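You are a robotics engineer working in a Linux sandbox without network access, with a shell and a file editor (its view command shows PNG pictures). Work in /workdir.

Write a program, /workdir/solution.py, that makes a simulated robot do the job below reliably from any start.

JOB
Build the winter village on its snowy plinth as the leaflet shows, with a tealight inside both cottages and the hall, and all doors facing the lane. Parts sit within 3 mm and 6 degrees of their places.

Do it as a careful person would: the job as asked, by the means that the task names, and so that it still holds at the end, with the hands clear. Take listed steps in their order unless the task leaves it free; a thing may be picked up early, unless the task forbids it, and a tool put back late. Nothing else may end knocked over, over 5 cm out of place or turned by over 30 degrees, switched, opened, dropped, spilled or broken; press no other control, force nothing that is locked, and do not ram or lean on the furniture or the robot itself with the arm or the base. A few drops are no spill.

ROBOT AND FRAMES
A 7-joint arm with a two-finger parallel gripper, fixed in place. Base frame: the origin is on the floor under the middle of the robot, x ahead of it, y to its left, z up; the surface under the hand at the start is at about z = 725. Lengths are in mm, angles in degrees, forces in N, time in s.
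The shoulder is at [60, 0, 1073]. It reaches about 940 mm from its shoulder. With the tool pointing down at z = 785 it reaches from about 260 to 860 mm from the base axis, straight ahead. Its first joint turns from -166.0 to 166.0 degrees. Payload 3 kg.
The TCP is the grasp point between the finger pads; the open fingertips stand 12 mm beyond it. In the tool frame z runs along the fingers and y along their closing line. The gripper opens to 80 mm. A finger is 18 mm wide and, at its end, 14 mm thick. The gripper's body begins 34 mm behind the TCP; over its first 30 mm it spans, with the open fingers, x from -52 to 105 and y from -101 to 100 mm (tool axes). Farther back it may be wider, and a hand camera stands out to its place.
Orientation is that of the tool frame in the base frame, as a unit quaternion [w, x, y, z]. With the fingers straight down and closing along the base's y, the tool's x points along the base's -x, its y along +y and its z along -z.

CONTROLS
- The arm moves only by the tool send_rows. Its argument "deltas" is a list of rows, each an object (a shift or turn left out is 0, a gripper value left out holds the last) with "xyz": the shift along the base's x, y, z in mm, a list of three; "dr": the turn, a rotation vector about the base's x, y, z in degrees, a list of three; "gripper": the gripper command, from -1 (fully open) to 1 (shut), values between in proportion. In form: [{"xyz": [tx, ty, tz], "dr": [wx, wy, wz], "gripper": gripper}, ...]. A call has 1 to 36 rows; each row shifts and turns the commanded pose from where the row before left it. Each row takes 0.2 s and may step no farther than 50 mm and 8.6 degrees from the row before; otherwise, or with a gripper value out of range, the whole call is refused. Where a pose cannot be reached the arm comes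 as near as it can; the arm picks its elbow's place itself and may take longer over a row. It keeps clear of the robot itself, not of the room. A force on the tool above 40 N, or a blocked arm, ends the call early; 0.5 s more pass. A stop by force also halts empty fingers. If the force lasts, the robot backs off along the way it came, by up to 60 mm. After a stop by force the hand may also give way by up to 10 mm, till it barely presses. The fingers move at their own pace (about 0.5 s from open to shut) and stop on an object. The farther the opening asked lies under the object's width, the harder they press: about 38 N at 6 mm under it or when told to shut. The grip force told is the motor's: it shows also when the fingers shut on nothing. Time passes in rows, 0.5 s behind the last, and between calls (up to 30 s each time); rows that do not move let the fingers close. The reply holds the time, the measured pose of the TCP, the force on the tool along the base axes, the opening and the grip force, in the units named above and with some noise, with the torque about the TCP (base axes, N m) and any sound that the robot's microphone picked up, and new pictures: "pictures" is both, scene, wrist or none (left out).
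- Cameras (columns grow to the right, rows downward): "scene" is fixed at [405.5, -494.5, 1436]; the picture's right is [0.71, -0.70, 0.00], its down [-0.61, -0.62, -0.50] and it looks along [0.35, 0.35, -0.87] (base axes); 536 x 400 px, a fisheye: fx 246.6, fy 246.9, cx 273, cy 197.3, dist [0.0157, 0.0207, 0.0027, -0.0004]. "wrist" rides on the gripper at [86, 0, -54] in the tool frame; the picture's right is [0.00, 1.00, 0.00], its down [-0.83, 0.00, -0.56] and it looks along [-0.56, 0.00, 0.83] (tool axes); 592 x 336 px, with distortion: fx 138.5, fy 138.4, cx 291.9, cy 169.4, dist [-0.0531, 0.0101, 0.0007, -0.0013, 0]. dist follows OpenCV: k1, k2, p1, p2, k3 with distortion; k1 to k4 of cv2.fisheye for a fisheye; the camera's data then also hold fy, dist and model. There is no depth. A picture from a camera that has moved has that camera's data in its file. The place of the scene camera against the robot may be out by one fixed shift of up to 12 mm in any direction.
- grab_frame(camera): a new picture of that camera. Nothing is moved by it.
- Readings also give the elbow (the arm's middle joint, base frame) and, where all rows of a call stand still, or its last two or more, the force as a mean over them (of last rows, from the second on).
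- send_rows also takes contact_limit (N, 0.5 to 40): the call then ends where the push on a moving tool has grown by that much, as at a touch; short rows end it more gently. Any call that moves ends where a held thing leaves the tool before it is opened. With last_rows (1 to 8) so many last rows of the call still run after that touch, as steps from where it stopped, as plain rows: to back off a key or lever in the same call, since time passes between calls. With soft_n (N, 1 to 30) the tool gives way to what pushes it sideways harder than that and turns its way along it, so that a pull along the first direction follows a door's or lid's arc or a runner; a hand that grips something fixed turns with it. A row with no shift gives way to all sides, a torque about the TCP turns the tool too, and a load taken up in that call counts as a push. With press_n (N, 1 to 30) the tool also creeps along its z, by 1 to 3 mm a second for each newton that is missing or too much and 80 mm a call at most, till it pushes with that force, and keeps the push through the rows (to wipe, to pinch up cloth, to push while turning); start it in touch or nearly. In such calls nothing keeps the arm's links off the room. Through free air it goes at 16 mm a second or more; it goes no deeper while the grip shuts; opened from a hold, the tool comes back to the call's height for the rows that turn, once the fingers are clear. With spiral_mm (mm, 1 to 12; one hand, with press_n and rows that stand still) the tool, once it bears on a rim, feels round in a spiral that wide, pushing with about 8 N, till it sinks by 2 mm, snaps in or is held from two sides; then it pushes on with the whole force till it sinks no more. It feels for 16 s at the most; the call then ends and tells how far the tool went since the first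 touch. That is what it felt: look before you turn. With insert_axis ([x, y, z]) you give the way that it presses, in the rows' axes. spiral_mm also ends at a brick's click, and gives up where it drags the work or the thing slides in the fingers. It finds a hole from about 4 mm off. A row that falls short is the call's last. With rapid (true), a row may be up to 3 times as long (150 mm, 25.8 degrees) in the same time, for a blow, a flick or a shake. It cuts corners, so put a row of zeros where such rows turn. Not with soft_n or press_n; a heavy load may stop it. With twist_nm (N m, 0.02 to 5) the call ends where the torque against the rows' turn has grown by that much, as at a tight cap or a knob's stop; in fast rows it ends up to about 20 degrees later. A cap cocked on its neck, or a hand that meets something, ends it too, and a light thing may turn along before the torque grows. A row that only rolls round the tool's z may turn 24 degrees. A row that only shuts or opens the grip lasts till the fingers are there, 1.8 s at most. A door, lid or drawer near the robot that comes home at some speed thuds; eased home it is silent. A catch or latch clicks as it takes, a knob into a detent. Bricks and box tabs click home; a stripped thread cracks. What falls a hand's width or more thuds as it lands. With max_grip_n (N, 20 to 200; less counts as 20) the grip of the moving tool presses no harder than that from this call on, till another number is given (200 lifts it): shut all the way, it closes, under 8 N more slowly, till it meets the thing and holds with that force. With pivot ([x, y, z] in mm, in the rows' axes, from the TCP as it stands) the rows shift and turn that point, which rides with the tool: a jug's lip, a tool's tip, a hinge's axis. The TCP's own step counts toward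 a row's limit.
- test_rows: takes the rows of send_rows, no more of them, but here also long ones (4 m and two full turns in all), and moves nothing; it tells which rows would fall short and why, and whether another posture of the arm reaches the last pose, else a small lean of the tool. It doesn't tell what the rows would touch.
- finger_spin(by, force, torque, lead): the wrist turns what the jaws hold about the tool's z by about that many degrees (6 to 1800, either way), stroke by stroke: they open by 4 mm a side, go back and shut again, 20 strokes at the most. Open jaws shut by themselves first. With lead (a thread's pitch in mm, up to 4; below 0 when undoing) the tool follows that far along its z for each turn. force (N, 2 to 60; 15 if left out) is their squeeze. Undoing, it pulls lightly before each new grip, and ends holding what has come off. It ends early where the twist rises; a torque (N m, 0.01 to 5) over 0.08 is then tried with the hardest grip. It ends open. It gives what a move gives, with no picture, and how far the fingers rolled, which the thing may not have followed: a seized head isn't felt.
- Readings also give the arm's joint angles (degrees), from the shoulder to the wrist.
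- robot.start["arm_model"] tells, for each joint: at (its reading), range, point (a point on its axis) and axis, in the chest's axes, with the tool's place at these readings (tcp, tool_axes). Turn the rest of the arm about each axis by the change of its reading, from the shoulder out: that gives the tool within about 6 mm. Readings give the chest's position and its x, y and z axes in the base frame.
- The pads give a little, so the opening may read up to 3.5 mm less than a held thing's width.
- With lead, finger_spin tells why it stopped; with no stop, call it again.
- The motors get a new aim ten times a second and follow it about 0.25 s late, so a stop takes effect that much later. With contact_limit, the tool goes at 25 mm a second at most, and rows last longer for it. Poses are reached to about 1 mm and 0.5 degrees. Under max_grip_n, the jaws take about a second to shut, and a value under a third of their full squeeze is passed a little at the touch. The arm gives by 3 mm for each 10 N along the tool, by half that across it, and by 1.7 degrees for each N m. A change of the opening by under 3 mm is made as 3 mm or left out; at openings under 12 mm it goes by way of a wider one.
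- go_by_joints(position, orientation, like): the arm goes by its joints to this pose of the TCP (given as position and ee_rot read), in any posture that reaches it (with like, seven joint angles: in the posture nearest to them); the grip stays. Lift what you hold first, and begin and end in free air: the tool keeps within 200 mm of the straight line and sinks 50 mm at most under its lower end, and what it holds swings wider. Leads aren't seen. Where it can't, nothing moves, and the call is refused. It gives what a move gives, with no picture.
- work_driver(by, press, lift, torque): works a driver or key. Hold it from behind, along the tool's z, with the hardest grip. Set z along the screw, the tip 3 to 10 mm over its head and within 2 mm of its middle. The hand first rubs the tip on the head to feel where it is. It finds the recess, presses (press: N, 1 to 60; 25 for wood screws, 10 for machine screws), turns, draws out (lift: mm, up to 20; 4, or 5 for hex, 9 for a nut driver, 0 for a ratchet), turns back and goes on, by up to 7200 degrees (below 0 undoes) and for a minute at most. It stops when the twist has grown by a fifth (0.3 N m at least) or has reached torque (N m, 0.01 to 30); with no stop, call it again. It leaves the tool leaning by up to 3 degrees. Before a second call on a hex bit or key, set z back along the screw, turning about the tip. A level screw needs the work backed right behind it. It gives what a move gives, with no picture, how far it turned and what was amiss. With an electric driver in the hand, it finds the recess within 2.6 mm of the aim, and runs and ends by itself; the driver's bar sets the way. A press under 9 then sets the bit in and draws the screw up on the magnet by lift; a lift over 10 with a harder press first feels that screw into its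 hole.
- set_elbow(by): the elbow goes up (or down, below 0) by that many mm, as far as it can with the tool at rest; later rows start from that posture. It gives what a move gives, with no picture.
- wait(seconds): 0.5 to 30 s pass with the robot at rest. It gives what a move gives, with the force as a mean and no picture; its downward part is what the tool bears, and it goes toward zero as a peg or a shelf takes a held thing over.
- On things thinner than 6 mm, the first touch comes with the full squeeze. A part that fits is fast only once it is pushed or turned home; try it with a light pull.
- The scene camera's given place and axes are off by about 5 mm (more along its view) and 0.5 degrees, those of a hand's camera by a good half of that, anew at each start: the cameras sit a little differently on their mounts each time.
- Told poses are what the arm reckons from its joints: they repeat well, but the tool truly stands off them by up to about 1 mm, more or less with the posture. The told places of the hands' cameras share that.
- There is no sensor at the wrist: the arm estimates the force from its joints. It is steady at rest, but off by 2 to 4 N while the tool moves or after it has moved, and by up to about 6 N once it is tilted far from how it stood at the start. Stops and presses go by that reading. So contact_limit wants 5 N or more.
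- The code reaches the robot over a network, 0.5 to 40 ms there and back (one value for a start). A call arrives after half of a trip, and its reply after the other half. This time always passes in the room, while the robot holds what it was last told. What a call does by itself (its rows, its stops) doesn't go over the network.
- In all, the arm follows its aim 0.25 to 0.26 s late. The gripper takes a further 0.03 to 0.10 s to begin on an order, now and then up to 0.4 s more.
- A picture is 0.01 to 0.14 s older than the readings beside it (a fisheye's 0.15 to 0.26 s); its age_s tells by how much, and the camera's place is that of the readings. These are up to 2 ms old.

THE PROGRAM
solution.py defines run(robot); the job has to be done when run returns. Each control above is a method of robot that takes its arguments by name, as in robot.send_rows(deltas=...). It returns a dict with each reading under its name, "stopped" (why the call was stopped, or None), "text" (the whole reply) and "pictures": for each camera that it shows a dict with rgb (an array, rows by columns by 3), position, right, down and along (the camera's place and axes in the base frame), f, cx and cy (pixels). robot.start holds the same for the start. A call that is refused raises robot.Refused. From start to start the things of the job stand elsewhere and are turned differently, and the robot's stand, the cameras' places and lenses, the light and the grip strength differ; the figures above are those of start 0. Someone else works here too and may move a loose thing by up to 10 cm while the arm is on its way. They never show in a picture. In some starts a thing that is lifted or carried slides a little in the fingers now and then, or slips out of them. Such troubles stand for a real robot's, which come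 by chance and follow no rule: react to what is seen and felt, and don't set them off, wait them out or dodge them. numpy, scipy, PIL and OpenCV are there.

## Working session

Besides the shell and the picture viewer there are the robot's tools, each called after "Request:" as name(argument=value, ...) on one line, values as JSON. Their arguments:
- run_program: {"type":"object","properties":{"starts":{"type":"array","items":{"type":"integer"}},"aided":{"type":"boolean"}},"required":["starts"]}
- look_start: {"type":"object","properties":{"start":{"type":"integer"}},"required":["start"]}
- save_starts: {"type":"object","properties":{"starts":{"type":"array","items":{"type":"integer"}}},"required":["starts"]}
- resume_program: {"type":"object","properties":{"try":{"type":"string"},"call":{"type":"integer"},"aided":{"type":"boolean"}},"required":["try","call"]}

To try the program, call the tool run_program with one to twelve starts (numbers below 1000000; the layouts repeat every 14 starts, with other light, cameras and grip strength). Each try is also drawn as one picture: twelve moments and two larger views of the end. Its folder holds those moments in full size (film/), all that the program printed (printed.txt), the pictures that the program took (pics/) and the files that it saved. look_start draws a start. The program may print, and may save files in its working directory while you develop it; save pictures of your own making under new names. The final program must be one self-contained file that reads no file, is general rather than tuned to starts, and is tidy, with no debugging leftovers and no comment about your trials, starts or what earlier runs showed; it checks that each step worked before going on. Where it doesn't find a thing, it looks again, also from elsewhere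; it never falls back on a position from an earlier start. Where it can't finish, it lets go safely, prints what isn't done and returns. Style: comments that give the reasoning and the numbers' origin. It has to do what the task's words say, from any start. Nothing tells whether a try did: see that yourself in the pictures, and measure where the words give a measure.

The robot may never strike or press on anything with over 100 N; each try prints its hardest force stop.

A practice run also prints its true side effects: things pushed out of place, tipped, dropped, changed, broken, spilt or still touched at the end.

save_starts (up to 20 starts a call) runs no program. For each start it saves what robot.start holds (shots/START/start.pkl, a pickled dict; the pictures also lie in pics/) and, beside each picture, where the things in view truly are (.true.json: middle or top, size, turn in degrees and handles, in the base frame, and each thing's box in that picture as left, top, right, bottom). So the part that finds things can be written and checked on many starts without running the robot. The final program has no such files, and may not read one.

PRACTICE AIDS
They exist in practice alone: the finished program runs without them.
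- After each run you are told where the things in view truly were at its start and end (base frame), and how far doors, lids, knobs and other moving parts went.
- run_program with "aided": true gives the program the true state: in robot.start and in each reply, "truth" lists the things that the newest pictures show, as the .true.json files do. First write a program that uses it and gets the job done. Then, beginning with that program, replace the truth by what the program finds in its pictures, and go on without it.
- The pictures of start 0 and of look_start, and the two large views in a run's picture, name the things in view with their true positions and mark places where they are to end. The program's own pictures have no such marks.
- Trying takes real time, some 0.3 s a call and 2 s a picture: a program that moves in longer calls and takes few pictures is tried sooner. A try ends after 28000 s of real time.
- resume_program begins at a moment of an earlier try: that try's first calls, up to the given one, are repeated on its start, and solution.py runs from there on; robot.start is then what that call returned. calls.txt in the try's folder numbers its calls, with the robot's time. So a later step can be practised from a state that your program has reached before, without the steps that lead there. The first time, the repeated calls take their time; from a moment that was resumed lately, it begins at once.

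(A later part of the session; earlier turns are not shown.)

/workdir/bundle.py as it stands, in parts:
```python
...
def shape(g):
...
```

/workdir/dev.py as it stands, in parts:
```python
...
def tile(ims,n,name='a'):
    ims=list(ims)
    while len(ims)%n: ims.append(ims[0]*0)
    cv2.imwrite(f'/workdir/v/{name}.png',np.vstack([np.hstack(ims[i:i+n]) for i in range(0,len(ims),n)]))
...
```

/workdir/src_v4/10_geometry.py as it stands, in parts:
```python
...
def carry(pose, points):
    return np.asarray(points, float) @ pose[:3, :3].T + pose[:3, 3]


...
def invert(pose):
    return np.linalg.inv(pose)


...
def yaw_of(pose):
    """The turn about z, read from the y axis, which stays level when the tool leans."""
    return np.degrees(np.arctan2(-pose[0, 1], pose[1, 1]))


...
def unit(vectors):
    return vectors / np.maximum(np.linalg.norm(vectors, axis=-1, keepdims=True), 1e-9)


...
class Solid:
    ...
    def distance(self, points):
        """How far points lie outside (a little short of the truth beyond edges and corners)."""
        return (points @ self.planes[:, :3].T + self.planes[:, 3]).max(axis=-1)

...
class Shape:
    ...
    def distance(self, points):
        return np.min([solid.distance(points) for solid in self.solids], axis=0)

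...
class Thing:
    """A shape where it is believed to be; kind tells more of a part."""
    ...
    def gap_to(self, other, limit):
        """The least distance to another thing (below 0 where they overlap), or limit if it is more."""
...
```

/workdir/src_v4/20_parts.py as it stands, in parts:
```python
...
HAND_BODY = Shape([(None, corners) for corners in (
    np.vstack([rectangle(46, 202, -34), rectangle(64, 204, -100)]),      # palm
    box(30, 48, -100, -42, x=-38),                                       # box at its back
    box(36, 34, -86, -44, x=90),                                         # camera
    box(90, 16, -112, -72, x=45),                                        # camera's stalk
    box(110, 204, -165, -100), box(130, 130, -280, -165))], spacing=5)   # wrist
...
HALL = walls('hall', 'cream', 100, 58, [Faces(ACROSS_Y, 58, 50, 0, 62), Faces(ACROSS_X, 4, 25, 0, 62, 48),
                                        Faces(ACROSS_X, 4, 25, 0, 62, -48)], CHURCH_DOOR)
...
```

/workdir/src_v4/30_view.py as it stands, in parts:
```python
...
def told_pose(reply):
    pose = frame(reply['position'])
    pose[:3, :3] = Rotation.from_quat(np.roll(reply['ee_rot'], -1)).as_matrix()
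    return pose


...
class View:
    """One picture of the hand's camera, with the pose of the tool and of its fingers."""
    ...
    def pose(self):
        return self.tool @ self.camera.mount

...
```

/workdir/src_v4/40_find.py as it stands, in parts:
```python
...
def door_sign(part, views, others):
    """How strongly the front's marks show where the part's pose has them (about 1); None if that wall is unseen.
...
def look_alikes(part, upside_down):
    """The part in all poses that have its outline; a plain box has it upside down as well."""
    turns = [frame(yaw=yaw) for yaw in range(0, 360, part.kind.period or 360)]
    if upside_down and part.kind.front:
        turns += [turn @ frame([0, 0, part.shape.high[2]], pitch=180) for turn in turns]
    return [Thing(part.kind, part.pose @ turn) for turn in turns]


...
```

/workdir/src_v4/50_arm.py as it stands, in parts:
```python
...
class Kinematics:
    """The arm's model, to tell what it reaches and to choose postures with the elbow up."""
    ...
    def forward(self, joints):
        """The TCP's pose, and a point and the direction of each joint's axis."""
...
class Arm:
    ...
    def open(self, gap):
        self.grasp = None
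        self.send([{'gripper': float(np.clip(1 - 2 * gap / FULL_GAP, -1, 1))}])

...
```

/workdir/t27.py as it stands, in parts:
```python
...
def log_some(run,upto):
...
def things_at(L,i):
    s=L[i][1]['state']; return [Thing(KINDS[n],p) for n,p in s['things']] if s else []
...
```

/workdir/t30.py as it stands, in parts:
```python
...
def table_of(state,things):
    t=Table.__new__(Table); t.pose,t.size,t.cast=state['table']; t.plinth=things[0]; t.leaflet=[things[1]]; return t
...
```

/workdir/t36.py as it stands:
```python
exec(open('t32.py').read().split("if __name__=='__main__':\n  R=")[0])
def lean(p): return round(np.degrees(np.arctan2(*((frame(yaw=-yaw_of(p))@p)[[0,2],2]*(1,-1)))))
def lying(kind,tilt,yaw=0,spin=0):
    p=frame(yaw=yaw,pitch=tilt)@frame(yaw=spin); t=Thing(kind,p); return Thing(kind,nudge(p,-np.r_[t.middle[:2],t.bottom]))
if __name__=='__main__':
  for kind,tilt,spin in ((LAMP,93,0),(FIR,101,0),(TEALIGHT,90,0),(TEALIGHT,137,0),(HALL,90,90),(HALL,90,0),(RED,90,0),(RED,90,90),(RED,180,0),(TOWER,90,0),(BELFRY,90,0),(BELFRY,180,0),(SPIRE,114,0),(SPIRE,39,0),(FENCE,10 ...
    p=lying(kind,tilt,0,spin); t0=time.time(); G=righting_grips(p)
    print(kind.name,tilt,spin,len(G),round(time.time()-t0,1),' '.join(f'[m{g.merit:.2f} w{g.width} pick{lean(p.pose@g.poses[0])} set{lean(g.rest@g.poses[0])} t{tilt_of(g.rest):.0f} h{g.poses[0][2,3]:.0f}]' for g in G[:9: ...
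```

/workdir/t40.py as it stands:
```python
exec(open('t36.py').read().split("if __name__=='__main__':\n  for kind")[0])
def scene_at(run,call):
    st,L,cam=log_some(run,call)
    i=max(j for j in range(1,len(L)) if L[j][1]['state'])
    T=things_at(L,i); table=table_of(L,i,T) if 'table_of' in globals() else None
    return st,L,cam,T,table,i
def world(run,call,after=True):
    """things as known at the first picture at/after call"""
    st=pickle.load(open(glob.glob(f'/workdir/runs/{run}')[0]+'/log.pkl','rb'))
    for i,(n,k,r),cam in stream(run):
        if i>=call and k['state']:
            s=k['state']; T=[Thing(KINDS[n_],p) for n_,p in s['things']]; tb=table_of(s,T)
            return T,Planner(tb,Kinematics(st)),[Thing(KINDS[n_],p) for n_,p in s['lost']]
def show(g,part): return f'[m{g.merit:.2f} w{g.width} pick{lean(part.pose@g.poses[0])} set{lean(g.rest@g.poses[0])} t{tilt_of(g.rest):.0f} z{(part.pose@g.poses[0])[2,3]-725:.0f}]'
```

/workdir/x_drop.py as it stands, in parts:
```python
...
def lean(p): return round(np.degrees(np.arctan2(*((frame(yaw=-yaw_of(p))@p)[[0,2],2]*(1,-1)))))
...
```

Request:
run_program(starts=[49,50,51,52,53,54], aided=true)

```text
start 49: the program ran to its end; ended at 1339 s after 797 calls; force stops 0; side effects: none; picture: runs/030_start49/film.png
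truly, at the start (base frame, mm): snowy plinth middle [484.0, 259.0, 736.0], turned -44.0 degrees; battery tealight middle [240.0, 623.0, 743.0], turned 121.0 degrees; red cottage middle [946.0, 54.0, 756.0], turned -147.0 degrees; short snowy roof middle [827.0, 219.0, 754.0], turned 48.0 degrees; battery tealight middle [737.0, 124.0, 743.0], turned -13.0 degrees; cream church hall middle [272.0, 220.0, 756.0], turned 158.0 degrees; long snowy roof middle [416.0, 706.0, 755.0], turned -18.0 degrees; battery tealight middle [545.0, 418.0, 743.0], turned 35.0 degrees; blue cottage middle [308.0, 471.0, 756.0], turned 136.0 degrees; short snowy roof middle [659.0, -98.0, 754.0], turned 78.0 degrees; cream church tower middle [67.0, 662.0, 769.0], turned -33.0 degrees; brown belfry middle [178.0, 386.0, 744.0], turned 105.0 degrees; teal spire middle [193.0, 470.0, 756.0], turned -96.0 degrees; green wooden fir middle [405.0, 65.0, 762.0], turned -153.0 degrees; green wooden fir middle [650.0, 306.0, 762.0], turned 156.0 degrees; green wooden fir middle [729.0, -45.0, 762.0], turned 151.0 degrees
truly, at the end (base frame, mm): snowy plinth middle [484.0, 259.0, 736.0], turned -44.0 degrees; red cottage middle [395.0, 403.0, 771.0], turned -44.0 degrees; short snowy roof middle [631.0, 169.0, 824.0], turned -45.0 degrees; cream church hall middle [543.0, 271.0, 771.0], turned -45.0 degrees; long snowy roof middle [543.0, 271.0, 825.0], turned 135.0 degrees; blue cottage middle [632.0, 169.0, 771.0], turned -44.0 degrees; short snowy roof middle [394.0, 403.0, 824.0], turned 136.0 degrees; cream church tower middle [475.0, 339.0, 784.0], turned -45.0 degrees; brown belfry middle [475.0, 339.0, 840.0], turned -45.0 degrees; teal spire middle [475.0, 339.0, 884.0], turned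 -135.0 degrees; green wooden fir middle [546.0, 168.0, 777.0], turned -27.0 degrees; green wooden fir middle [572.0, 85.0, 777.0], turned 37.0 degrees; green wooden fir middle [304.0, 347.0, 777.0], turned 121.0 degrees; black lamp post middle [356.0, 297.0, 777.0], turned -23.0 degrees; black lamp post middle [490.0, 158.0, 777.0], turned 113.0 degrees; brown picket fence middle [416.0, 239.0, 759.0], turned 136.0 degrees
{}
cpu 237 built 18 calls 791 + 6

start 50: the program ran to its end; ended at 1819 s after 1035 calls; force stops 0; side effects: none; picture: runs/030_start50/film.png
truly, at the start (base frame, mm): snowy plinth middle [433.0, 250.0, 736.0], turned -40.0 degrees; battery tealight middle [599.0, 387.0, 743.0], turned -121.0 degrees; red cottage middle [822.0, 84.0, 756.0], turned 30.0 degrees; short snowy roof middle [678.0, 64.0, 754.0], turned -87.0 degrees; battery tealight middle [396.0, 584.0, 743.0], turned 179.0 degrees; cream church hall middle [167.0, 460.0, 756.0], turned -34.0 degrees; long snowy roof middle [279.0, 554.0, 755.0], turned -171.0 degrees; battery tealight middle [457.0, 451.0, 743.0], turned -149.0 degrees; blue cottage middle [362.0, 779.0, 756.0], turned 47.0 degrees; short snowy roof middle [692.0, -86.0, 754.0], turned -76.0 degrees; cream church tower middle [220.0, 631.0, 769.0], turned -51.0 degrees; brown belfry middle [47.0, 460.0, 744.0], turned 134.0 degrees; teal spire middle [39.0, 545.0, 756.0], turned 49.0 degrees; green wooden fir middle [754.0, -11.0, 762.0], turned 177.0 degrees; green wooden fir middle [814.0, 338.0, 762.0], turned 21.0 degrees; green wooden fir middle [675.0, 282.0, 762.0], turned -113.0 degrees
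truly, at the end (base frame, mm): snowy plinth middle [433.0, 250.0, 736.0], turned -40.0 degrees; red cottage middle [333.0, 387.0, 771.0], turned -40.0 degrees; short snowy roof middle [333.0, 387.0, 824.0], turned -40.0 degrees; cream church hall middle [491.0, 267.0, 771.0], turned -40.0 degrees; long snowy roof middle [491.0, 267.0, 825.0], turned 140.0 degrees; blue cottage middle [588.0, 173.0, 771.0], turned -40.0 degrees; short snowy roof middle [588.0, 174.0, 824.0], turned -40.0 degrees; cream church tower middle [417.0, 329.0, 784.0], turned -40.0 degrees; brown belfry middle [417.0, 329.0, 840.0], turned 50.0 degrees; teal spire middle [416.0, 329.0, 884.0], turned -40.0 degrees; green wooden fir middle [247.0, 324.0, 777.0], turned 102.0 degrees; green wooden fir middle [536.0, 85.0, 777.0], turned 42.0 degrees; green wooden fir middle [503.0, 166.0, 777.0], turned -154.0 degrees; black lamp post middle [302.0, 278.0, 777.0], turned 85.0 degrees; black lamp post middle [447.0, 150.0, 777.0], turned 123.0 degrees; brown picket fence middle [367.0, 226.0, 759.0], turned 140.0 degrees
{}
cpu 373 built 18 calls 1027 + 8

start 51: the program ran to its end; ended at 1298 s after 778 calls; force stops 0; side effects: none; picture: runs/030_start51/film.png
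truly, at the start (base frame, mm): snowy plinth middle [451.0, -15.0, 736.0], turned -92.0 degrees; battery tealight middle [648.0, 201.0, 743.0], turned 21.0 degrees; red cottage middle [359.0, -523.0, 756.0], turned 44.0 degrees; short snowy roof middle [476.0, -386.0, 754.0], turned 32.0 degrees; battery tealight middle [631.0, 110.0, 743.0], turned -13.0 degrees; cream church hall middle [334.0, 282.0, 756.0], turned -33.0 degrees; long snowy roof middle [673.0, 320.0, 755.0], turned 104.0 degrees; battery tealight middle [708.0, -336.0, 743.0], turned 121.0 degrees; blue cottage middle [471.0, 302.0, 756.0], turned -178.0 degrees; short snowy roof middle [695.0, -481.0, 754.0], turned -168.0 degrees; cream church tower middle [328.0, 414.0, 769.0], turned -91.0 degrees; brown belfry middle [372.0, 506.0, 744.0], turned -94.0 degrees; teal spire middle [458.0, 463.0, 756.0], turned -50.0 degrees; green wooden fir middle [763.0, -264.0, 762.0], turned 92.0 degrees; green wooden fir middle [302.0, -194.0, 762.0], turned -178.0 degrees; green wooden fir middle [366.0, -437.0, 762.0], turned -161.0 degrees
truly, at the end (base frame, mm): snowy plinth middle [451.0, -15.0, 736.0], turned -92.0 degrees; red cottage middle [498.0, 149.0, 771.0], turned -92.0 degrees; short snowy roof middle [498.0, 149.0, 824.0], turned 88.0 degrees; cream church hall middle [500.0, -50.0, 771.0], turned -92.0 degrees; long snowy roof middle [500.0, -49.0, 825.0], turned 88.0 degrees; blue cottage middle [485.0, -184.0, 771.0], turned -92.0 degrees; short snowy roof middle [486.0, -184.0, 824.0], turned -93.0 degrees; cream church tower middle [504.0, 45.0, 784.0], turned -92.0 degrees; brown belfry middle [503.0, 45.0, 840.0], turned 178.0 degrees; teal spire middle [504.0, 46.0, 884.0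], turned -2.0 degrees; green wooden fir middle [382.0, -197.0, 777.0], turned 60.0 degrees; green wooden fir middle [427.0, -121.0, 777.0], turned -100.0 degrees; green wooden fir middle [397.0, 178.0, 777.0], turned -179.0 degrees; black lamp post middle [394.0, 106.0, 777.0], turned 39.0 degrees; black lamp post middle [380.0, -87.0, 777.0], turned 134.0 degrees; brown picket fence middle [391.0, 23.0, 759.0], turned 88.0 degrees
{}
cpu 230 built 18 calls 773 + 5

start 52: the program ran to its end; ended at 2976 s after 1705 calls; force stops 0; side effects: village fence is still touched; picture: runs/030_start52/film.png
truly, at the start (base frame, mm): snowy plinth middle [372.0, 381.0, 736.0], turned -40.0 degrees; battery tealight middle [217.0, 737.0, 743.0], turned -3.0 degrees; red cottage middle [799.0, 72.0, 756.0], turned -43.0 degrees; short snowy roof middle [646.0, 31.0, 754.0], turned 113.0 degrees; battery tealight middle [701.0, 302.0, 743.0], turned -142.0 degrees; cream church hall middle [60.0, 519.0, 756.0], turned -39.0 degrees; long snowy roof middle [149.0, 646.0, 755.0], turned -30.0 degrees; battery tealight middle [389.0, 605.0, 743.0], turned -15.0 degrees; blue cottage middle [-15.0, 607.0, 756.0], turned -79.0 degrees; short snowy roof middle [500.0, 118.0, 754.0], turned -47.0 degrees; cream church tower middle [8.0, 467.0, 769.0], turned -140.0 degrees; brown belfry middle [120.0, 792.0, 744.0], turned 28.0 degrees; teal spire middle [345.0, 813.0, 756.0], turned 129.0 degrees; green wooden fir middle [398.0, 130.0, 762.0], turned -42.0 degrees; green wooden fir middle [770.0, 233.0, 762.0], turned -95.0 degrees; green wooden fir middle [574.0, 82.0, 762.0], turned 135.0 degrees
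truly, at the end (base frame, mm): snowy plinth middle [372.0, 381.0, 736.0], turned -40.0 degrees; red cottage middle [271.0, 517.0, 771.0], turned -40.0 degrees; short snowy roof middle [527.0, 304.0, 824.0], turned 140.0 degrees; cream church hall middle [97.0, 523.0, 756.0], turned -39.0 degrees; long snowy roof middle [149.0, 646.0, 755.0], turned -30.0 degrees; battery tealight middle [430.0, 398.0, 753.0], turned 96.0 degrees; blue cottage middle [527.0, 304.0, 771.0], turned -40.0 degrees; short snowy roof middle [271.0, 516.0, 824.0], turned -40.0 degrees; cream church tower middle [356.0, 458.0, 784.0], turned -40.0 degrees; brown belfry middle [356.0, 459.0, 840.0], turned -40.0 degrees; teal spire middle [391.0, 728.0, 756.0], turned -146.0 degrees; green wooden fir middle [398.0, 130.0, 762.0], turned -42.0 degrees; green wooden fir middle [770.0, 233.0, 762.0], turned -95.0 degrees; green wooden fir middle [574.0, 82.0, 762.0], turned 135.0 degrees; black lamp post middle [586.0, 428.0, 763.0], turned -177.0 degrees; black lamp post middle [-40.0, 646.0, 763.0], turned -27.0 degrees
CRASH
cpu 551 built 9 calls 1701 + 4

start 53: the program ran to its end; ended at 1404 s after 830 calls; force stops 0; side effects: none; picture: runs/030_start53/film.png
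truly, at the start (base frame, mm): snowy plinth middle [440.0, 286.0, 736.0], turned 132.0 degrees; battery tealight middle [410.0, 716.0, 743.0], turned -133.0 degrees; red cottage middle [671.0, 93.0, 756.0], turned 30.0 degrees; short snowy roof middle [733.0, -46.0, 754.0], turned -10.0 degrees; battery tealight middle [359.0, 603.0, 743.0], turned -39.0 degrees; cream church hall middle [56.0, 485.0, 756.0], turned 46.0 degrees; long snowy roof middle [194.0, 527.0, 755.0], turned -34.0 degrees; battery tealight middle [566.0, 436.0, 743.0], turned 104.0 degrees; blue cottage middle [271.0, 618.0, 756.0], turned -45.0 degrees; short snowy roof middle [617.0, -13.0, 754.0], turned -52.0 degrees; cream church tower middle [221.0, 711.0, 769.0], turned -53.0 degrees; brown belfry middle [130.0, 663.0, 744.0], turned -126.0 degrees; teal spire middle [69.0, 751.0, 756.0], turned -176.0 degrees; green wooden fir middle [641.0, -98.0, 762.0], turned -179.0 degrees; green wooden fir middle [444.0, 62.0, 762.0], turned -93.0 degrees; green wooden fir middle [684.0, 284.0, 762.0], turned 146.0 degrees
truly, at the end (base frame, mm): snowy plinth middle [440.0, 286.0, 736.0], turned 132.0 degrees; red cottage middle [521.0, 137.0, 771.0], turned 132.0 degrees; short snowy roof middle [299.0, 385.0, 824.0], turned -48.0 degrees; cream church hall middle [379.0, 278.0, 771.0], turned 132.0 degrees; long snowy roof middle [379.0, 278.0, 825.0], turned -48.0 degrees; blue cottage middle [298.0, 385.0, 771.0], turned 132.0 degrees; short snowy roof middle [521.0, 137.0, 824.0], turned -48.0 degrees; cream church tower middle [444.0, 206.0, 784.0], turned 132.0 degrees; brown belfry middle [444.0, 206.0, 840.0], turned 132.0 degrees; teal spire middle [443.0, 206.0, 884.0],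 turned 41.0 degrees; green wooden fir middle [612.0, 186.0, 777.0], turned -27.0 degrees; green wooden fir middle [362.0, 465.0, 777.0], turned -127.0 degrees; green wooden fir middle [382.0, 379.0, 777.0], turned 98.0 degrees; black lamp post middle [565.0, 238.0, 777.0], turned 158.0 degrees; black lamp post middle [441.0, 386.0, 777.0], turned 1.0 degrees; brown picket fence middle [510.0, 302.0, 759.0], turned -48.0 degrees
{}
cpu 252 built 18 calls 823 + 7

start 54: the program ran to its end; ended at 2864 s after 1467 calls; force stops 0; side effects: none; picture: runs/030_start54/film.png
truly, at the start (base frame, mm): snowy plinth middle [467.0, 111.0, 736.0], turned -90.0 degrees; battery tealight middle [646.0, 333.0, 743.0], turned -31.0 degrees; red cottage middle [575.0, -377.0, 756.0], turned 141.0 degrees; short snowy roof middle [358.0, -190.0, 754.0], turned 179.0 degrees; battery tealight middle [519.0, -247.0, 743.0], turned -141.0 degrees; cream church hall middle [697.0, 426.0, 756.0], turned 160.0 degrees; long snowy roof middle [397.0, 436.0, 755.0], turned -103.0 degrees; battery tealight middle [605.0, 70.0, 743.0], turned 4.0 degrees; blue cottage middle [517.0, 444.0, 756.0], turned -98.0 degrees; short snowy roof middle [388.0, -425.0, 754.0], turned 21.0 degrees; cream church tower middle [383.0, 567.0, 769.0], turned -75.0 degrees; brown belfry middle [543.0, 580.0, 744.0], turned -41.0 degrees; teal spire middle [289.0, 244.0, 756.0], turned 100.0 degrees; green wooden fir middle [281.0, -103.0, 762.0], turned 178.0 degrees; green wooden fir middle [624.0, -145.0, 762.0], turned 3.0 degrees; green wooden fir middle [367.0, -324.0, 762.0], turned -121.0 degrees
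truly, at the end (base frame, mm): snowy plinth middle [467.0, 111.0, 736.0], turned -90.0 degrees; red cottage middle [509.0, 275.0, 771.0], turned -91.0 degrees; short snowy roof middle [505.0, -57.0, 824.0], turned 89.0 degrees; cream church hall middle [518.0, 76.0, 771.0], turned -90.0 degrees; long snowy roof middle [518.0, 76.0, 825.0], turned -90.0 degrees; blue cottage middle [505.0, -58.0, 771.0], turned -90.0 degrees; short snowy roof middle [508.0, 276.0, 824.0], turned -91.0 degrees; cream church tower middle [518.0, 172.0, 784.0], turned -91.0 degrees; brown belfry middle [519.0, 172.0, 840.0], turned 179.0 degrees; teal spire middle [519.0, 172.0, 884.0], turned 89.0 degrees; green wooden fir middle [407.0, 301.0, 777.0], turned 147.0 degrees; green wooden fir middle [404.0, -73.0, 777.0], turned 47.0 degrees; green wooden fir middle [447.0, 2.0, 777.0], turned -84.0 degrees; black lamp post middle [398.0, 36.0, 777.0], turned -136.0 degrees; black lamp post middle [406.0, 229.0, 777.0], turned 13.0 degrees; brown picket fence middle [406.0, 146.0, 759.0], turned 90.0 degrees
{}
cpu 821 built 18 calls 1458 + 9
```

```bash
cd /workdir; python ev.py 030 | cut -c1-420
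```

```text
== 030_start49 18 | last:  INSPECTED call 788 t 1327.3 18

DROP tealight@86; !it slipped in the fingers@87; lost tealight@87 e37 t0/0; seek tealight@106 m0.74 e1 t0/0; aside@166 t0; aside@189 t0; 
DROP short roof@286; !it slipped in the fingers@287; lost short roof@287 e28 t0/0; seek short roof@306 m1.29 e1 t0/0; 
DROP long roof@339; !it slipped in the fingers@340; lost long roof@340 e44 t0/0; seek long roof@357 m1.25 e2 t0/0; 
DROP belfry@448; !the hand met something@449; aside@455 t0; seek belfry@471 m1.32 e1 t0/0; 
DROP fence@536; !it slipped in the fingers@537; lost fence@537; seek fence@558 m0.8; 
DROP fir@660; !it slipped in the fingers@661; lost fir@661 e109 t0/101; seek fir@677 m1.13 e1 t101/101; aside@702 t10; seek fir@718 m1.17 e2 t0/0
== 030_start50 18 | last:  INSPECTED call 1024 t 1810.4 18

DROP tealight@76; !it slipped in the fingers@77; aside@83 t0; seek tealight@100 m1.07 e1 t0/0; 
DROP red cottage@164; !it slipped in the fingers@165; lost red cottage@165 e93 t0/90; seek red cottage@182 m1.1 e1 t90/90; aside@205 t12; seek red cottage@221 m1.27 e1 t180/180; aside@242 t99; seek red cottage@257 m1.12 e1 t90/90; aside@278 t20; seek red cottage@294 m1.23 e1 t180/0; 
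DROP short roof@388; !it slipped in the fingers@389; lost short roof@389 e67 t0/0; seek short roof@406 m1.17 e1 t0/0; 
DROP long roof@442; !it slipped in the fingers@443; lost long roof@443 e50 t0/0; seek long roof@462 m1.24 e1 t0/0; 
DROP tower@522; !it slipped in the fingers@523; lost tower@523 e45 t0/0; seek tower@544 m1.27 e1 t180/0; 
DROP belfry@577; !it slipped in the fingers@578; lost belfry@578 e39 t0/0; seek belfry@597 m1.31 e1 t0/0; 
DROP fence@665; !it slipped in the fingers@666; lost fence@666; seek fence@684 m1.07; aside@704 t0; aside@726 t28; seek fence@742 m0.82; 
DROP fir@829; !it slipped in the fingers@830; lost fir@830 e45 t0/101; seek fir@850 m0.97 e1 t103/101; aside@868 t103; seek fir@884 m1.08 e1 t100/101; aside@907 t9; seek fir@923 m1.11 e1 t0/0; spiral@995
== 030_start51 18 | last:  INSPECTED call 770 t 1288.0 18

DROP tealight@104; !it slipped in the fingers@105; lost tealight@105 e30 t0/0; seek tealight@124 m1.07 e1 t0/0; 
DROP red cottage@164; !the hand met something@165; aside@172 t0; seek red cottage@191 m1.29 e1 t180/0; 
DROP hall@231; !it slipped in the fingers@232; lost hall@232 e44 t0/0; seek hall@249 m1.27 e0 t180/0; 
DROP short roof@321; !it slipped in the fingers@322; lost short roof@322 e81 t0/0; seek short roof@339 m1.12 e0 t0/0; 
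DROP fir@602; !it slipped in the fingers@603; lost fir@603 e114 t0/101; seek fir@621 m0.79 e1 t101/101; aside@638 t101; seek fir@654 m1.08 e2 t101/101; !it has turned in the fingers@679; aside@685 t0; seek fir@699 m1.14 e2 t0/0
== 030_start52 9 | last: RuntimeError: call cap

DROP tealight@55; !it slipped in the fingers@56; lost tealight@56 e62 t0/0; seek tealight@74 m0.96 e1 t2/0; aside@210 t0; aside@249 t0; aside@288 t0; aside@327 t0; aside@366 t0; aside@405 t0; aside@444 t0; aside@483 t0; aside@522 t0; aside@561 t0; aside@596 t0; aside@631 t0; aside@668 t0; aside@703 t0; 
DROP short roof@745; !it slipped in the fingers@746; lost short roof@746 e53 t0/0; seek short roof@762 m1.0 e1 t0/0; 
DROP belfry@846; !it slipped in the fingers@847; lost belfry@847 e62 t0/0; seek belfry@867 m1.33 e1 t1/0; aside@910 t0; 
DROP spire@921; !it slipped in the fingers@922; lost spire@922 e60 t0/0; seek spire@942 m1.14 e2 t1/0; BLOCKED@950; !the hand met something@950; lost spire@952 e2 t0/0; seek spire@969 m1.13 e2 t1/0; BLOCKED@979; !the hand met something@979; lost spire@981 e2 t0/0; seek spire@998 m1.11 e2 t0/0; BLOCKED@1008; !the hand met something@1008; lost spire@1010 e2 t0/0; seek spire@1027 m1.1 e2 t0/0; BLOCKED@1037; !the hand me
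== 030_start53 18 | last:  INSPECTED call 818 t 1393.0 18

DROP tealight@58; !it slipped in the fingers@59; lost tealight@59 e57 t0/0; seek tealight@79 m1.02 e1 t0/0; !the hand met something@187; lost hall@189 e61 t0/0; seek hall@202 m1.33 e1 t179/0; 
DROP long roof@289; !it slipped in the fingers@290; lost long roof@290 e68 t0/0; seek long roof@306 m1.23 e1 t0/0; 
DROP short roof@340; !it slipped in the fingers@341; lost short roof@341 e55 t0/0; seek short roof@363 m0.93 e1 t0/0; 
DROP spire@453; !it slipped in the fingers@454; lost spire@454 e39 t0/44; seek spire@475 m1.19 e1 t40/39; aside@492 t11; seek spire@511 m1.19 e1 t0/0; 
DROP fence@547; !the hand met something@548; aside@554 t0; seek fence@569 m0.71; 
DROP lamp@615; !it slipped in the fingers@616; lost lamp@616; seek lamp@636 m1.15; 
DROP fir@698; !it slipped in the fingers@699; lost fir@699 e30 t0/0; seek fir@718 m1.07 e1 t1/0
== 030_start54 18 | last:  INSPECTED call 1456 t 2857.6 18

DROP tealight@56; !it slipped in the fingers@57; lost tealight@57 e34 t0/0; seek tealight@75 m1.03 e1 t0/0; !it slipped in the fingers@89; lost tealight@89 e36 t0/0; seek tealight@106 m1.1 e1 t1/0; slid tealight@125 4. e1 t0/0; slid tealight@128 4. e1 t0/0; !it slipped in the fingers@172; lost tealight@172 e66 t0/0; seek tealight@193 m1.09 e1 t0/0; 
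DROP red cottage@235; !the hand met something@236; aside@242 t0; seek red cottage@257 m1.2 e1 t179/0; 
DROP hall@301; !the hand met something@302; aside@308 t0; seek hall@326 m1.3 e1 t180/0; 
DROP blue cottage@370; !the hand met something@371; aside@377 t0; seek blue cottage@393 m1.19 e1 t180/0; 
DROP long roof@464; !it slipped in the fingers@465; lost long roof@465 e70 t0/30; seek long roof@485 m1.13 e1 t30/30; aside@504 t0; 
DROP tower@566; !it slipped in the fingers@567; lost tower@567 e55 t0/0; seek tower@587 m1.2 e1 t180/0; 
DROP belfry@623; !it slipped in the fingers@624; lost belfry@624 e67 t0/0; seek belfry@643 m1.29 e0 t0/0; 
DROP fence@703; !it slipped in the fingers@704; lost fence@704; seek fence@722 m0.76; slid fence@744 7.3; slid fence@747 7.3; 
DROP fir@815; !it slipped in the fingers@816; lost fir@816 e60 t0/101; seek fir@834 m1.07 e3 t101/101; aside@852 t0; aside@868 t101; seek fir@883 m1.14 e2 t101/101; aside@905 t23; seek fir@918 m1.08 e2 t0/0; lost fence@1022; seek fence@1037 m0.5; seek fence@1051 m0.41; seek fence@1068 m0.71; seek fence@1085 m0.46; seek fence@1102 m0.73; seek fence@1116 m0.46; seek fence@1143 m0.8; seek fence@1162 m0.34; seek fence@11
```

```bash
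cd /workdir; sed -n 1,200p runs/030_start52/debug.txt | grep -n "" | sed -n '8,26p' | cut -c1-230; grep -n "call 9[4-8]\|\[ 9[4-8]" runs/030_start52/debug.txt | cut -c1-330 | head; python ev.py 030_start52 950 1705 | cut -c1-2500 | sed 's/lost spire@[0-9]* e[0-9]* t[0-9\/]*; //g; s/seek spire@[0-9]* m[0-9.]* e[0-9]* t[0-9\/]*; //g' | cut -c1-1500
```

```text
8:  FOUND tealight [636.7 341.6 742.9] call 74 t 133.5 err [-0.3 -0.4 -0.1] yaw 0.0 tilt 0/0
9: pick tealight call 85 t 159.8 merit 0.33 lean 0 h 19 gap 36.8 of 38 err [-0.  -0.2  0.1] yaw 0.0 tilt 0/0
10: placed red cottage's tealight call 97 t 177.8 off [-0.  -0.3 -0. ] err [ 0.1  0.2 -0.1] yaw 0.0 tilt 0/0
11: pick tealight call 108 t 194.5 merit 0.36 lean 0 h 19 gap 36.6 of 38 err [ 0.   0.3 -0.3] yaw 0.0 tilt 0/0
12: placed hall's tealight call 120 t 212.6 off [ 0.1  0.7 -0. ] err [ 0.1 -0.1 -0.1] yaw 0.0 tilt 0/0
13: pick tealight call 133 t 229.7 merit 0.34 lean 0 h 19 gap 36.4 of 38 err [-0.1 -0.8  0.2] yaw 0.0 tilt 0/0
14: placed blue cottage's tealight call 145 t 250.4 off [ 0.2 -0.2 -0. ] err [ 0.5 -0.6 -0.1] yaw 0.0 tilt 0/0
15: pick red cottage call 158 t 269.2 merit 0.94 lean 0 h 46 gap 57.6 of 58 err [-0.1  0.5 -0.6] yaw -0.3 tilt 0/0
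16: placed red cottage call 171 t 291.2 off [ 0.3  0.2 -0. ] err [ 0.4  0.6 -0.1] yaw -0.0 tilt 0/0
17: pick hall call 203 t 341.9 merit 0.57 lean 0 h 46 gap 3.6 of 4 err [ 0.4  0.3 -0.5] yaw 179.9 tilt 0/0
18:  FOUND hall [ 96.1 522.2 755.9] call 209 t 352.1 err [ 0.1  0.2 -0.1] yaw 179.9 tilt 0/0
19: ASIDE call 210 t 352.9 [ 96.1 522.2 724.9] tilt 0
20: pick hall call 242 t 398.6 merit 0.76 lean 0 h 58 gap 57.2 of 58 err [-0.4  0.1 -0.4] yaw 180.0 tilt 0/0
21:  FOUND hall [ 96.1 522.2 755.9] call 248 t 408.8 err [-0.9 -0.8 -0.1] yaw 179.9 tilt 0/0
22: ASIDE call 249 t 409.5 [ 96.1 522.2 724.9] tilt 0
23: pick hall call 281 t 452.5 merit 0.76 lean 0 h 58 gap 57.2 of 58 err [-0.4  0.3 -0.5] yaw 179.8 tilt 0/0
24:  FOUND hall [ 96.1 522.2 755.9] call 287 t 462.1 err [-0.9  0.2 -0.1] yaw 179.9 tilt 0/0
25: ASIDE call 288 t 462.9 [ 96.1 522.2 724.9] tilt 0
26: pick hall call 320 t 505.6 merit 0.76 lean 0 h 58 gap 57.2 of 58 err [-0.5  0.1 -0.6] yaw 179.7 tilt 0/0
10: placed red cottage's tealight call 97 t 177.8 off [-0.  -0.3 -0. ] err [ 0.1  0.2 -0.1] yaw 0.0 tilt 0/0
18:  FOUND hall [ 96.1 522.2 755.9] call 209 t 352.1 err [ 0.1  0.2 -0.1] yaw 179.9 tilt 0/0
19: ASIDE call 210 t 352.9 [ 96.1 522.2 724.9] tilt 0
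21:  FOUND hall [ 96.1 522.2 755.9] call 248 t 408.8 err [-0.9 -0.8 -0.1] yaw 179.9 tilt 0/0
22: ASIDE call 249 t 409.5 [ 96.1 522.2 724.9] tilt 0
24:  FOUND hall [ 96.1 522.2 755.9] call 287 t 462.1 err [-0.9  0.2 -0.1] yaw 179.9 tilt 0/0
25: ASIDE call 288 t 462.9 [ 96.1 522.2 724.9] tilt 0
27:  FOUND hall [ 96.1 522.2 755.9] call 326 t 515.3 err [-1.9  0.2 -0.1] yaw 179.9 tilt 0/0
28: ASIDE call 327 t 516.1 [ 96.1 522.2 724.9] tilt 0
30:  FOUND hall [ 96.1 522.2 755.9] call 365 t 568.3 err [-0.9 -0.8 -0.1] yaw 179.9 tilt 0/0
== 030_start52 9 | last: RuntimeError: call cap
BLOCKED@950; !the hand met something@950; BLOCKED@979; !the hand met something@979; BLOCKED@1008; !the hand met something@1008; BLOCKED@1037; !the hand met something@1037; BLOCKED@1066; !the hand met something@1066; BLOCKED@1093; !the hand met something@1093; BLOCKED@1123; !the hand met something@1123; BLOCKED@1152; !the hand met something@1152; BLOCKED@1181; !the hand met something@1181; BLOCKED@1210; !the hand met something@1210; BLOCKED@1239; !the hand met something@1239; BLOCKED@1266; !the hand met something@1266; BLOCKED@1296; !the hand met something@1296; BLOCKED@1325; !the hand met something@1325; BLOCKED@1354; !the hand met something@1354; BLOCKED@1383; !the hand met something@1383; BLOCKED@1412; !the hand met something@1412; BLOCKED@1439; !the hand met something@1439; BLOCKED@1467; !the hand met something@1467; BLOCKED@1497; !the hand met something@1497; BLOCKED@1526; !the hand met something@1526; BLOCKED@1553; !the hand met something@1553; BLOCKED@1581; !the hand met something@1581; BLOCKED@1611; !the hand met something@1611; BLOCKED@1638; !the hand met something@1638; BLOCKED@16
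```

```bash
cd /workdir; grep "^   \[ \(950\|979\|1008\|14[0-9][0-9]\|16[0-9][0-9]\) " runs/030_start52/debug.txt | cut -c1-260 | head -8; cat > t49.py <<'EOF'
exec(open('t40.py').read())
st,L,cam=log_some('030_start52',985)
for i in list(range(943,953))+list(range(975,980)):
    n,k,r=L[i]; p=told_pose(r); print(i,n[:4],len(k.get('deltas',[])),'PIC' if r['pictures'] else '',k.get('contact_limit',''),r['position'],round(yaw_of(p)),lean(p),r['wrist_force'],r['finger_gap'],np.round(r['joint angles']).astype(int).tolist(),(r['stopped'] or '')[:50])
T=things_at(L,248); hall=[t for t in T if t.kind is HALL][0]
for i in range(248,282):
    if L[i][2]['pictures']:
        v=View(cam,L[i][2]); print(i,carry(invert(hall.pose),v.pose[:3,3]).round(),[None if (s:=door_sign(p,[v],[t for t in T if t is not hall])) is None else round(s,2) for p in look_alikes(hall,False)])
tile([pic(L,cam,i,2,75,centre=hall.middle,marks=False) for i in range(248,282) if L[i][2]['pictures']][:8],4)
EOF
python t49.py
```

```text
   [ 950 send_rows t 1472.9 stopped in row 3: the arm was blocked (forearm on something outside);  ['the forearm leant on something, up to 45 N', 'hardest press of base, trunk or arm so far: 44 N'] [379.8, 727.5, 784.8] [0.5, 0.1, -1.2] 52.8 ]
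   [ 979 send_rows t 1532.4 stopped in row 3: the arm was blocked (forearm on something outside);  ['the forearm leant on something, up to 46 N', 'hardest press of base, trunk or arm so far: 45 N'] [380.6, 727.0, 786.8] [0.7, -0.2, -0.4] 52.8 ]
   [ 1008 send_rows t 1589.8 stopped in row 3: the arm was blocked (forearm on something outside);  ['the forearm leant on something, up to 45 N', 'hardest press of base, trunk or arm so far: 45 N'] [379.9, 728.1, 786.4] [-0.2, 0.0, -1.7] 52.8 ]
   [ 1400 go_by_joints t 2377.7  ['hardest press of base, trunk or arm so far: 54 N'] [391.1, 727.1, 864.6] [0.3, 0.1, -0.4] 79.8 ]
   [ 1401 send_rows t 2378.4  ['hardest press of base, trunk or arm so far: 54 N'] [390.9, 727.2, 864.4] [0.3, 0.2, -0.3] 79.8 ]
   [ 1402 send_rows t 2379.2  ['hardest press of base, trunk or arm so far: 54 N'] [391.0, 727.1, 864.4] [0.4, 0.2, -0.2] 79.8 ]
   [ 1403 send_rows t 2396.1  ['hardest press of base, trunk or arm so far: 54 N'] [264.1, 657.1, 856.3] [1.4, 1.6, 0.1] 79.8 ]
   [ 1404 send_rows t 2399.1  ['hardest press of base, trunk or arm so far: 54 N'] [235.5, 641.4, 847.3] [1.0, 0.6, 0.6] 79.8 ]
943 send 12   [374.7, 656.2, 855.9] 54 -11 [-0.2, 1.6, -0.4] 79.8 [65, 54, -2, 66, 4, 71, 9] 
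944 send 12   [400.5, 629.5, 844.6] 134 -24 [1.1, 0.4, 0.2] 79.8 [65, 51, 2, 73, -26, 67, -54] 
945 send 11   [381.5, 720.7, 834.5] -146 -35 [0.2, -1.3, 1.5] 79.8 [62, 52, 5, 83, -57, 25, -101] 
946 send 1  12.0 [381.4, 721.2, 835.2] -146 -35 [0.6, -1.7, 0.8] 79.8 [62, 52, 5, 82, -57, 25, -101] 
947 send 1   [381.3, 721.2, 835.1] -146 -35 [0.6, -1.6, 0.7] 52.8 [62, 52, 5, 82, -57, 25, -101] 
948 send 1 PIC  [381.4, 721.2, 835.2] -146 -35 [0.6, -1.6, 0.8] 52.8 [62, 52, 5, 82, -57, 25, -101] 
949 send 2   [382.5, 720.3, 817.5] -146 -35 [1.3, -0.1, -0.4] 52.8 [62, 54, 4, 82, -58, 24, -100] 
950 send 4  6.0 [379.8, 727.5, 784.8] -146 -36 [0.5, 0.1, -1.2] 52.8 [65, 59, 1, 78, -59, 21, -97] stopped in row 3: the arm was blocked (forearm on 
951 send 1   [379.9, 727.3, 784.9] -146 -36 [0.6, 0.4, -0.8] 52.8 [65, 59, 1, 78, -59, 21, -97] 
952 send 4   [381.0, 726.6, 835.4] -146 -36 [1.8, 2.3, 0.4] 52.8 [63, 52, 4, 82, -57, 24, -101] 
975 send 1  12.0 [380.3, 721.2, 836.2] -145 -35 [-0.5, -0.4, -0.2] 79.8 [66, 51, 0, 84, -52, 22, -104] 
976 send 1   [380.3, 721.2, 836.2] -145 -35 [-0.4, -0.5, -0.3] 52.8 [66, 51, 0, 84, -52, 22, -104] 
977 send 1 PIC  [380.3, 721.2, 836.2] -145 -35 [-0.4, -0.4, -0.2] 52.8 [66, 51, 0, 84, -52, 22, -104] 
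978 send 2   [379.5, 720.9, 818.2] -146 -35 [1.3, 2.3, -1.6] 52.8 [67, 53, -2, 82, -53, 21, -102] 
979 send 4  6.0 [380.6, 727.0, 786.8] -146 -36 [0.7, -0.2, -0.4] 52.8 [68, 58, -3, 78, -54, 19, -98] stopped in row 3: the arm was blocked (forearm on Traceback (most recent call last):
  File "/workdir/t49.py", line 5, in <module>
    T=things_at(L,248); hall=[t for t in T if t.kind is HALL][0]
                             ~~~~~~~~~~~~~~~~~~~~~~~~~~~~~~~~^^^
IndexError: list index out of range
```

View /workdir/v/a.png

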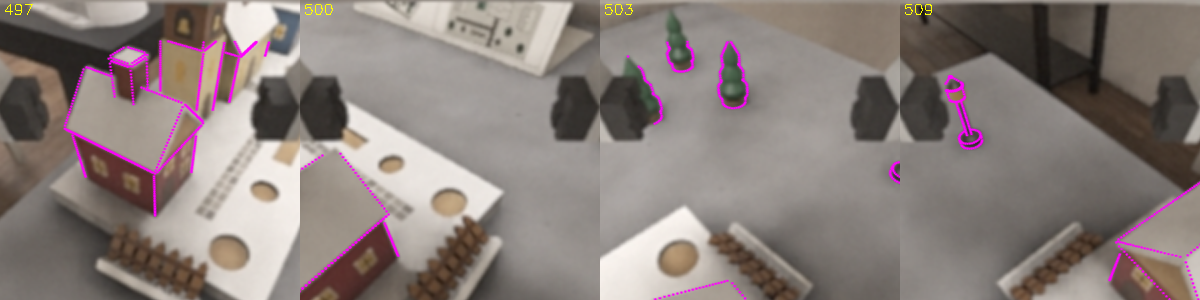

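```bash
cd /workdir; cat > t49.py <<'EOF'
exec(open('t40.py').read())
st,L,cam=log_some('030_start52',985)
K=Kinematics(st); T=things_at(L,948); tb=table_of(L[948][1]['state'],T)
print('leaflet',T[1].pose[:3,3],yaw_of(T[1].pose),'table',tb.pose[:3,3],yaw_of(tb.pose),tb.size)
print([ (t['name'],t['centre'],t['yaw'],t['size']) for t in st['truth'] if 'leaf' in t['name']])
for i in (950,979):
    j=np.array(L[i][2]['joint angles']); tool,pts,ax=K.forward(j); print(pts.round().tolist(),tool[:3,3])
    fore=np.vstack([np.linspace(pts[3],pts[5],8),pts[6]])
    print(sorted([(round(t.shape.distance(carry(invert(t.pose),fore)).min()),t.kind.name) for t in T])[:4], [round(Thing(HAND_BODY,told_pose(L[i][2])).gap_to(T[1],100))], carry(invert(T[1].pose),pts[3:]).round().tolist())
T=things_at(L,[i for i in range(249,282) if L[i][2]['pictures']][0]); hall=[t for t in T if t.kind is HALL][0]
for i in range(248,282):
    if L[i][2]['pictures']:
        v=View(cam,L[i][2]); print(i,carry(invert(hall.pose),v.pose[:3,3]).round(),[None if (s:=door_sign(p,[v],[t for t in T if t is not hall])) is None else round(s,2) for p in look_alikes(hall,False)])
tile([pic(L,cam,i,2,75,centre=hall.middle,marks=False) for i in range(248,282) if L[i][2]['pictures']][:8],4)
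EOF
python t49.py; ls runs/030_start52/film
```

```text
leaflet [702.88 542.87 724.81] -45.17017774812799 table [449.67 444.56 724.92] -44.96973397989922 (np.float64(1190.0), np.float64(670.0))
[]
[[60.0, -0.0, 1073.0], [60.0, -0.0, 1073.0], [175.0, 244.0, 1237.0], [192.0, 284.0, 1167.0], [323.0, 580.0, 945.0], [323.0, 580.0, 945.0], [333.0, 694.0, 866.0]] [380.39 727.63 785.08]
[(77, 'short roof'), (85, 'belfry'), (93, 'spire'), (117, 'tower')] [58] [[-177.0, -545.0, 442.0], [-294.0, -243.0, 220.0], [-294.0, -243.0, 220.0], [-368.0, -156.0, 141.0]]
[[60.0, -0.0, 1073.0], [60.0, -0.0, 1073.0], [161.0, 249.0, 1239.0], [181.0, 288.0, 1168.0], [321.0, 579.0, 945.0], [321.0, 579.0, 945.0], [332.0, 693.0, 867.0]] [380.67 727.42 786.74]
[(78, 'short roof'), (86, 'belfry'), (94, 'spire'), (117, 'tower')] [58] [[-187.0, -550.0, 444.0], [-295.0, -245.0, 220.0], [-295.0, -245.0, 220.0], [-368.0, -157.0, 143.0]]
249 [-83.  -0. 241.] [None, None]
255 [  -0. -161.  168.] [np.float64(0.01), None]
261 [  0. 162. 168.] [None, None]
264 [  0. 162. 168.] [None, None]
267 [  0. 162. 167.] [None, None]
270 [  0. 162. 167.] [None, None]
275 [-83.  -0. 176.] [None, None]
278 [-83.  -1. 114.] [None, None]
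281 [-83.  -1. 114.] [None, None]
00_0s.png
01_89s.png
02_147s.png
03_295s.png
04_459s.png
05_785s.png
06_965s.png
07_1329s.png
08_1640s.png
09_2235s.png
10_2608s.png
11_2976s.png
```

View /workdir/v/a.png

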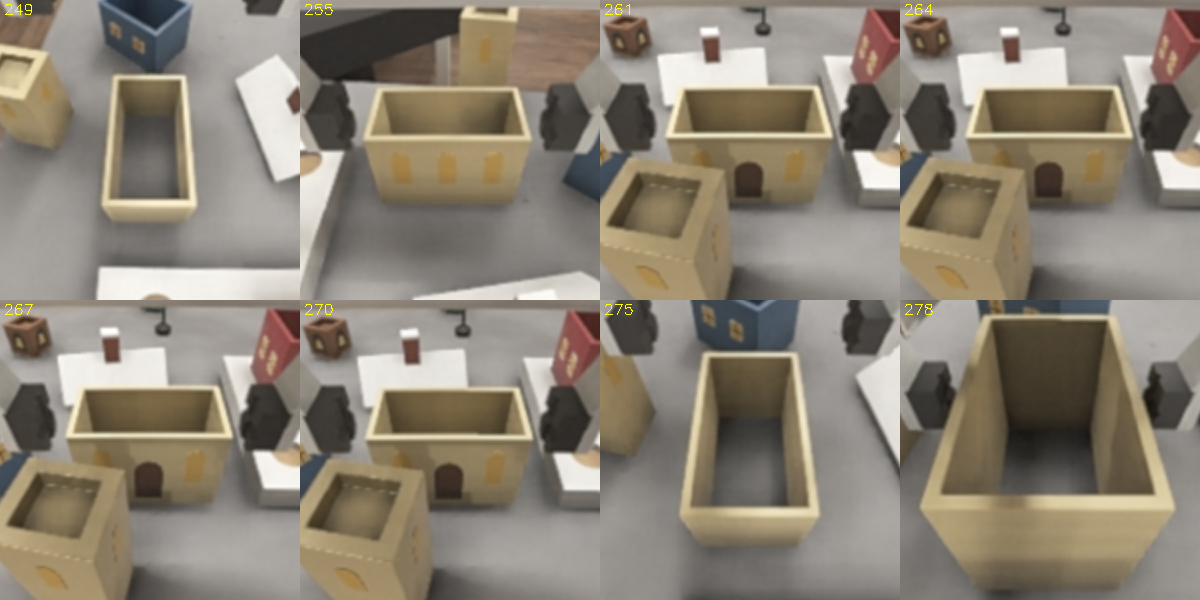

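```bash
cd /workdir; cat > t50.py <<'EOF'
exec(open('t40.py').read())
st,L,cam=log_some('030_start52',985)
K=Kinematics(st); T=things_at(L,948)
for i in (950,979):
    j=np.array(L[i][2]['joint angles']); tool,pts,ax=K.forward(j); print('axis6',ax[5])
    back=unit(pts[4]-pts[3]); 
    for side in (1,-1):
        print(side,[ (b,*sorted([(round(t.shape.distance(carry(invert(t.pose),pts[5]+side*75*ax[5]-b*ax[4]))),t.kind.name) for t in T])[0]) for b in (0,50,100,150)])
print(ax[4],back)
# draw on the start picture
pic_=st['pictures']['scene']; j=np.array(st['joint angles']); tool,pts,ax=K.forward(j)
def pr(p):
    c=(np.atleast_2d(p)-pic_['position'])@np.c_[pic_['right'],pic_['down'],pic_['along']]
    return cv2.fisheye.projectPoints(c[None],np.zeros(3),np.zeros(3),np.array([[pic_['f'],0,pic_['cx']],[0,pic_['fy'],pic_['cy']],[0,0,1]]),np.array(pic_['dist']))[0][0]
im=cv2.resize(pic_['rgb'][...,::-1],None,fx=3,fy=3,interpolation=cv2.INTER_CUBIC)
for p,c in [(q,(255,0,255)) for q in np.linspace(pts[3],pts[5],8)]+[(pts[5]+s*ax[5],(0,255,0) if s>0 else (0,0,255)) for s in (40,80,130,-40,-80,-130)]:
    cv2.circle(im,tuple((pr(p)[0]*3).astype(int)),4,c,-1)
c=(pr(pts[5])[0]*3).astype(int); cv2.imwrite('v/a.png',im[max(c[1]-250,0):c[1]+300,max(c[0]-300,0):c[0]+300])
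EOF
python t50.py; awk '/call 13[2-9][0-9]|call 14[0-2][0-9]/' runs/030_start52/debug.txt | cut -c1-160 | head -14
```

```text
axis6 [-0.74 -0.34 -0.58]
1 [(0, 48, 'short roof'), (50, 83, 'short roof'), (100, 102, 'short roof'), (150, 124, 'short roof')]
-1 [(0, 125, 'short roof'), (50, 158, 'short roof'), (100, 190, 'short roof'), (150, 222, 'short roof')]
axis6 [-0.75 -0.32 -0.58]
1 [(0, 47, 'short roof'), (50, 84, 'short roof'), (100, 107, 'short roof'), (150, 126, 'short roof')]
-1 [(0, 125, 'short roof'), (50, 157, 'short roof'), (100, 188, 'short roof'), (150, 219, 'short roof')]
[ 0.31  0.61 -0.73] [ 0.35  0.74 -0.57]
SETBACK the hand met something call 1325 t 2238.9 [379.8, 727.7, 786.8] 52.8
  LOST spire [390.5 727.7 757.6] call 1327 t 2241.0 err [-0.5 -0.3  1.6] yaw 0.1 tilt 0/0
  SOUGHT spire call 1344 t 2265.9 4 [390.9 727.7 757.7] merit 1.12 err [-0.1 -0.3  1.7] yaw 0.7 tilt 0/0
  FOUND spire [390.9 727.7 757.6] call 1344 t 2265.9 err [-0.1 -0.3  1.6] yaw 0.7 tilt 0/0
SETBACK the hand met something call 1354 t 2292.4 [380.9, 727.0, 786.3] 52.8
  LOST spire [390.7 727.3 757.6] call 1356 t 2294.5 err [-0.3 -0.7  1.6] yaw 0.1 tilt 0/0
  SOUGHT spire call 1373 t 2319.4 4 [390.8 727.8 757.5] merit 1.09 err [-0.2 -0.2  1.5] yaw 0.3 tilt 0/0
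  FOUND spire [390.8 727.8 757.6] call 1373 t 2319.4 err [-0.2 -0.2  1.6] yaw 0.3 tilt 0/0
SETBACK the hand met something call 1383 t 2352.0 [379.7, 728.1, 786.0] 52.8
  LOST spire [390.7 727.5 757.6] call 1385 t 2354.2 err [-0.3 -0.5  1.6] yaw 0.3 tilt 0/0
  SOUGHT spire call 1402 t 2379.2 4 [390.9 727.6 757.9] merit 1.15 err [-0.1 -0.4  1.9] yaw 0.4 tilt 0/0
  FOUND spire [390.8 727.6 757.6] call 1402 t 2379.2 err [-0.2 -0.4  1.6] yaw 0.5 tilt 0/0
SETBACK the hand met something call 1412 t 2410.6 [379.9, 727.2, 786.6] 52.8
  LOST spire [390.5 727.5 757.6] call 1414 t 2412.8 err [-0.5 -0.5  1.6] yaw 0.6 tilt 0/0Traceback (most recent call last):
  File "/workdir/t50.py", line 18, in <module>
    c=(pr(pts[5])[0]*3).astype(int); cv2.imwrite('v/a.png',im[max(c[1]-250,0):c[1]+300,max(c[0]-300,0):c[0]+300])
                                     ~~~~~~~~~~~^^^^^^^^^^^^^^^^^^^^^^^^^^^^^^^^^^^^^^^^^^^^^^^^^^^^^^^^^^^^^^^^^
cv2.error: OpenCV(4.12.0) /io/opencv/modules/imgcodecs/src/loadsave.cpp:1146: error: (-215:Assertion failed) !_img.empty() in function 'imwrite'
```

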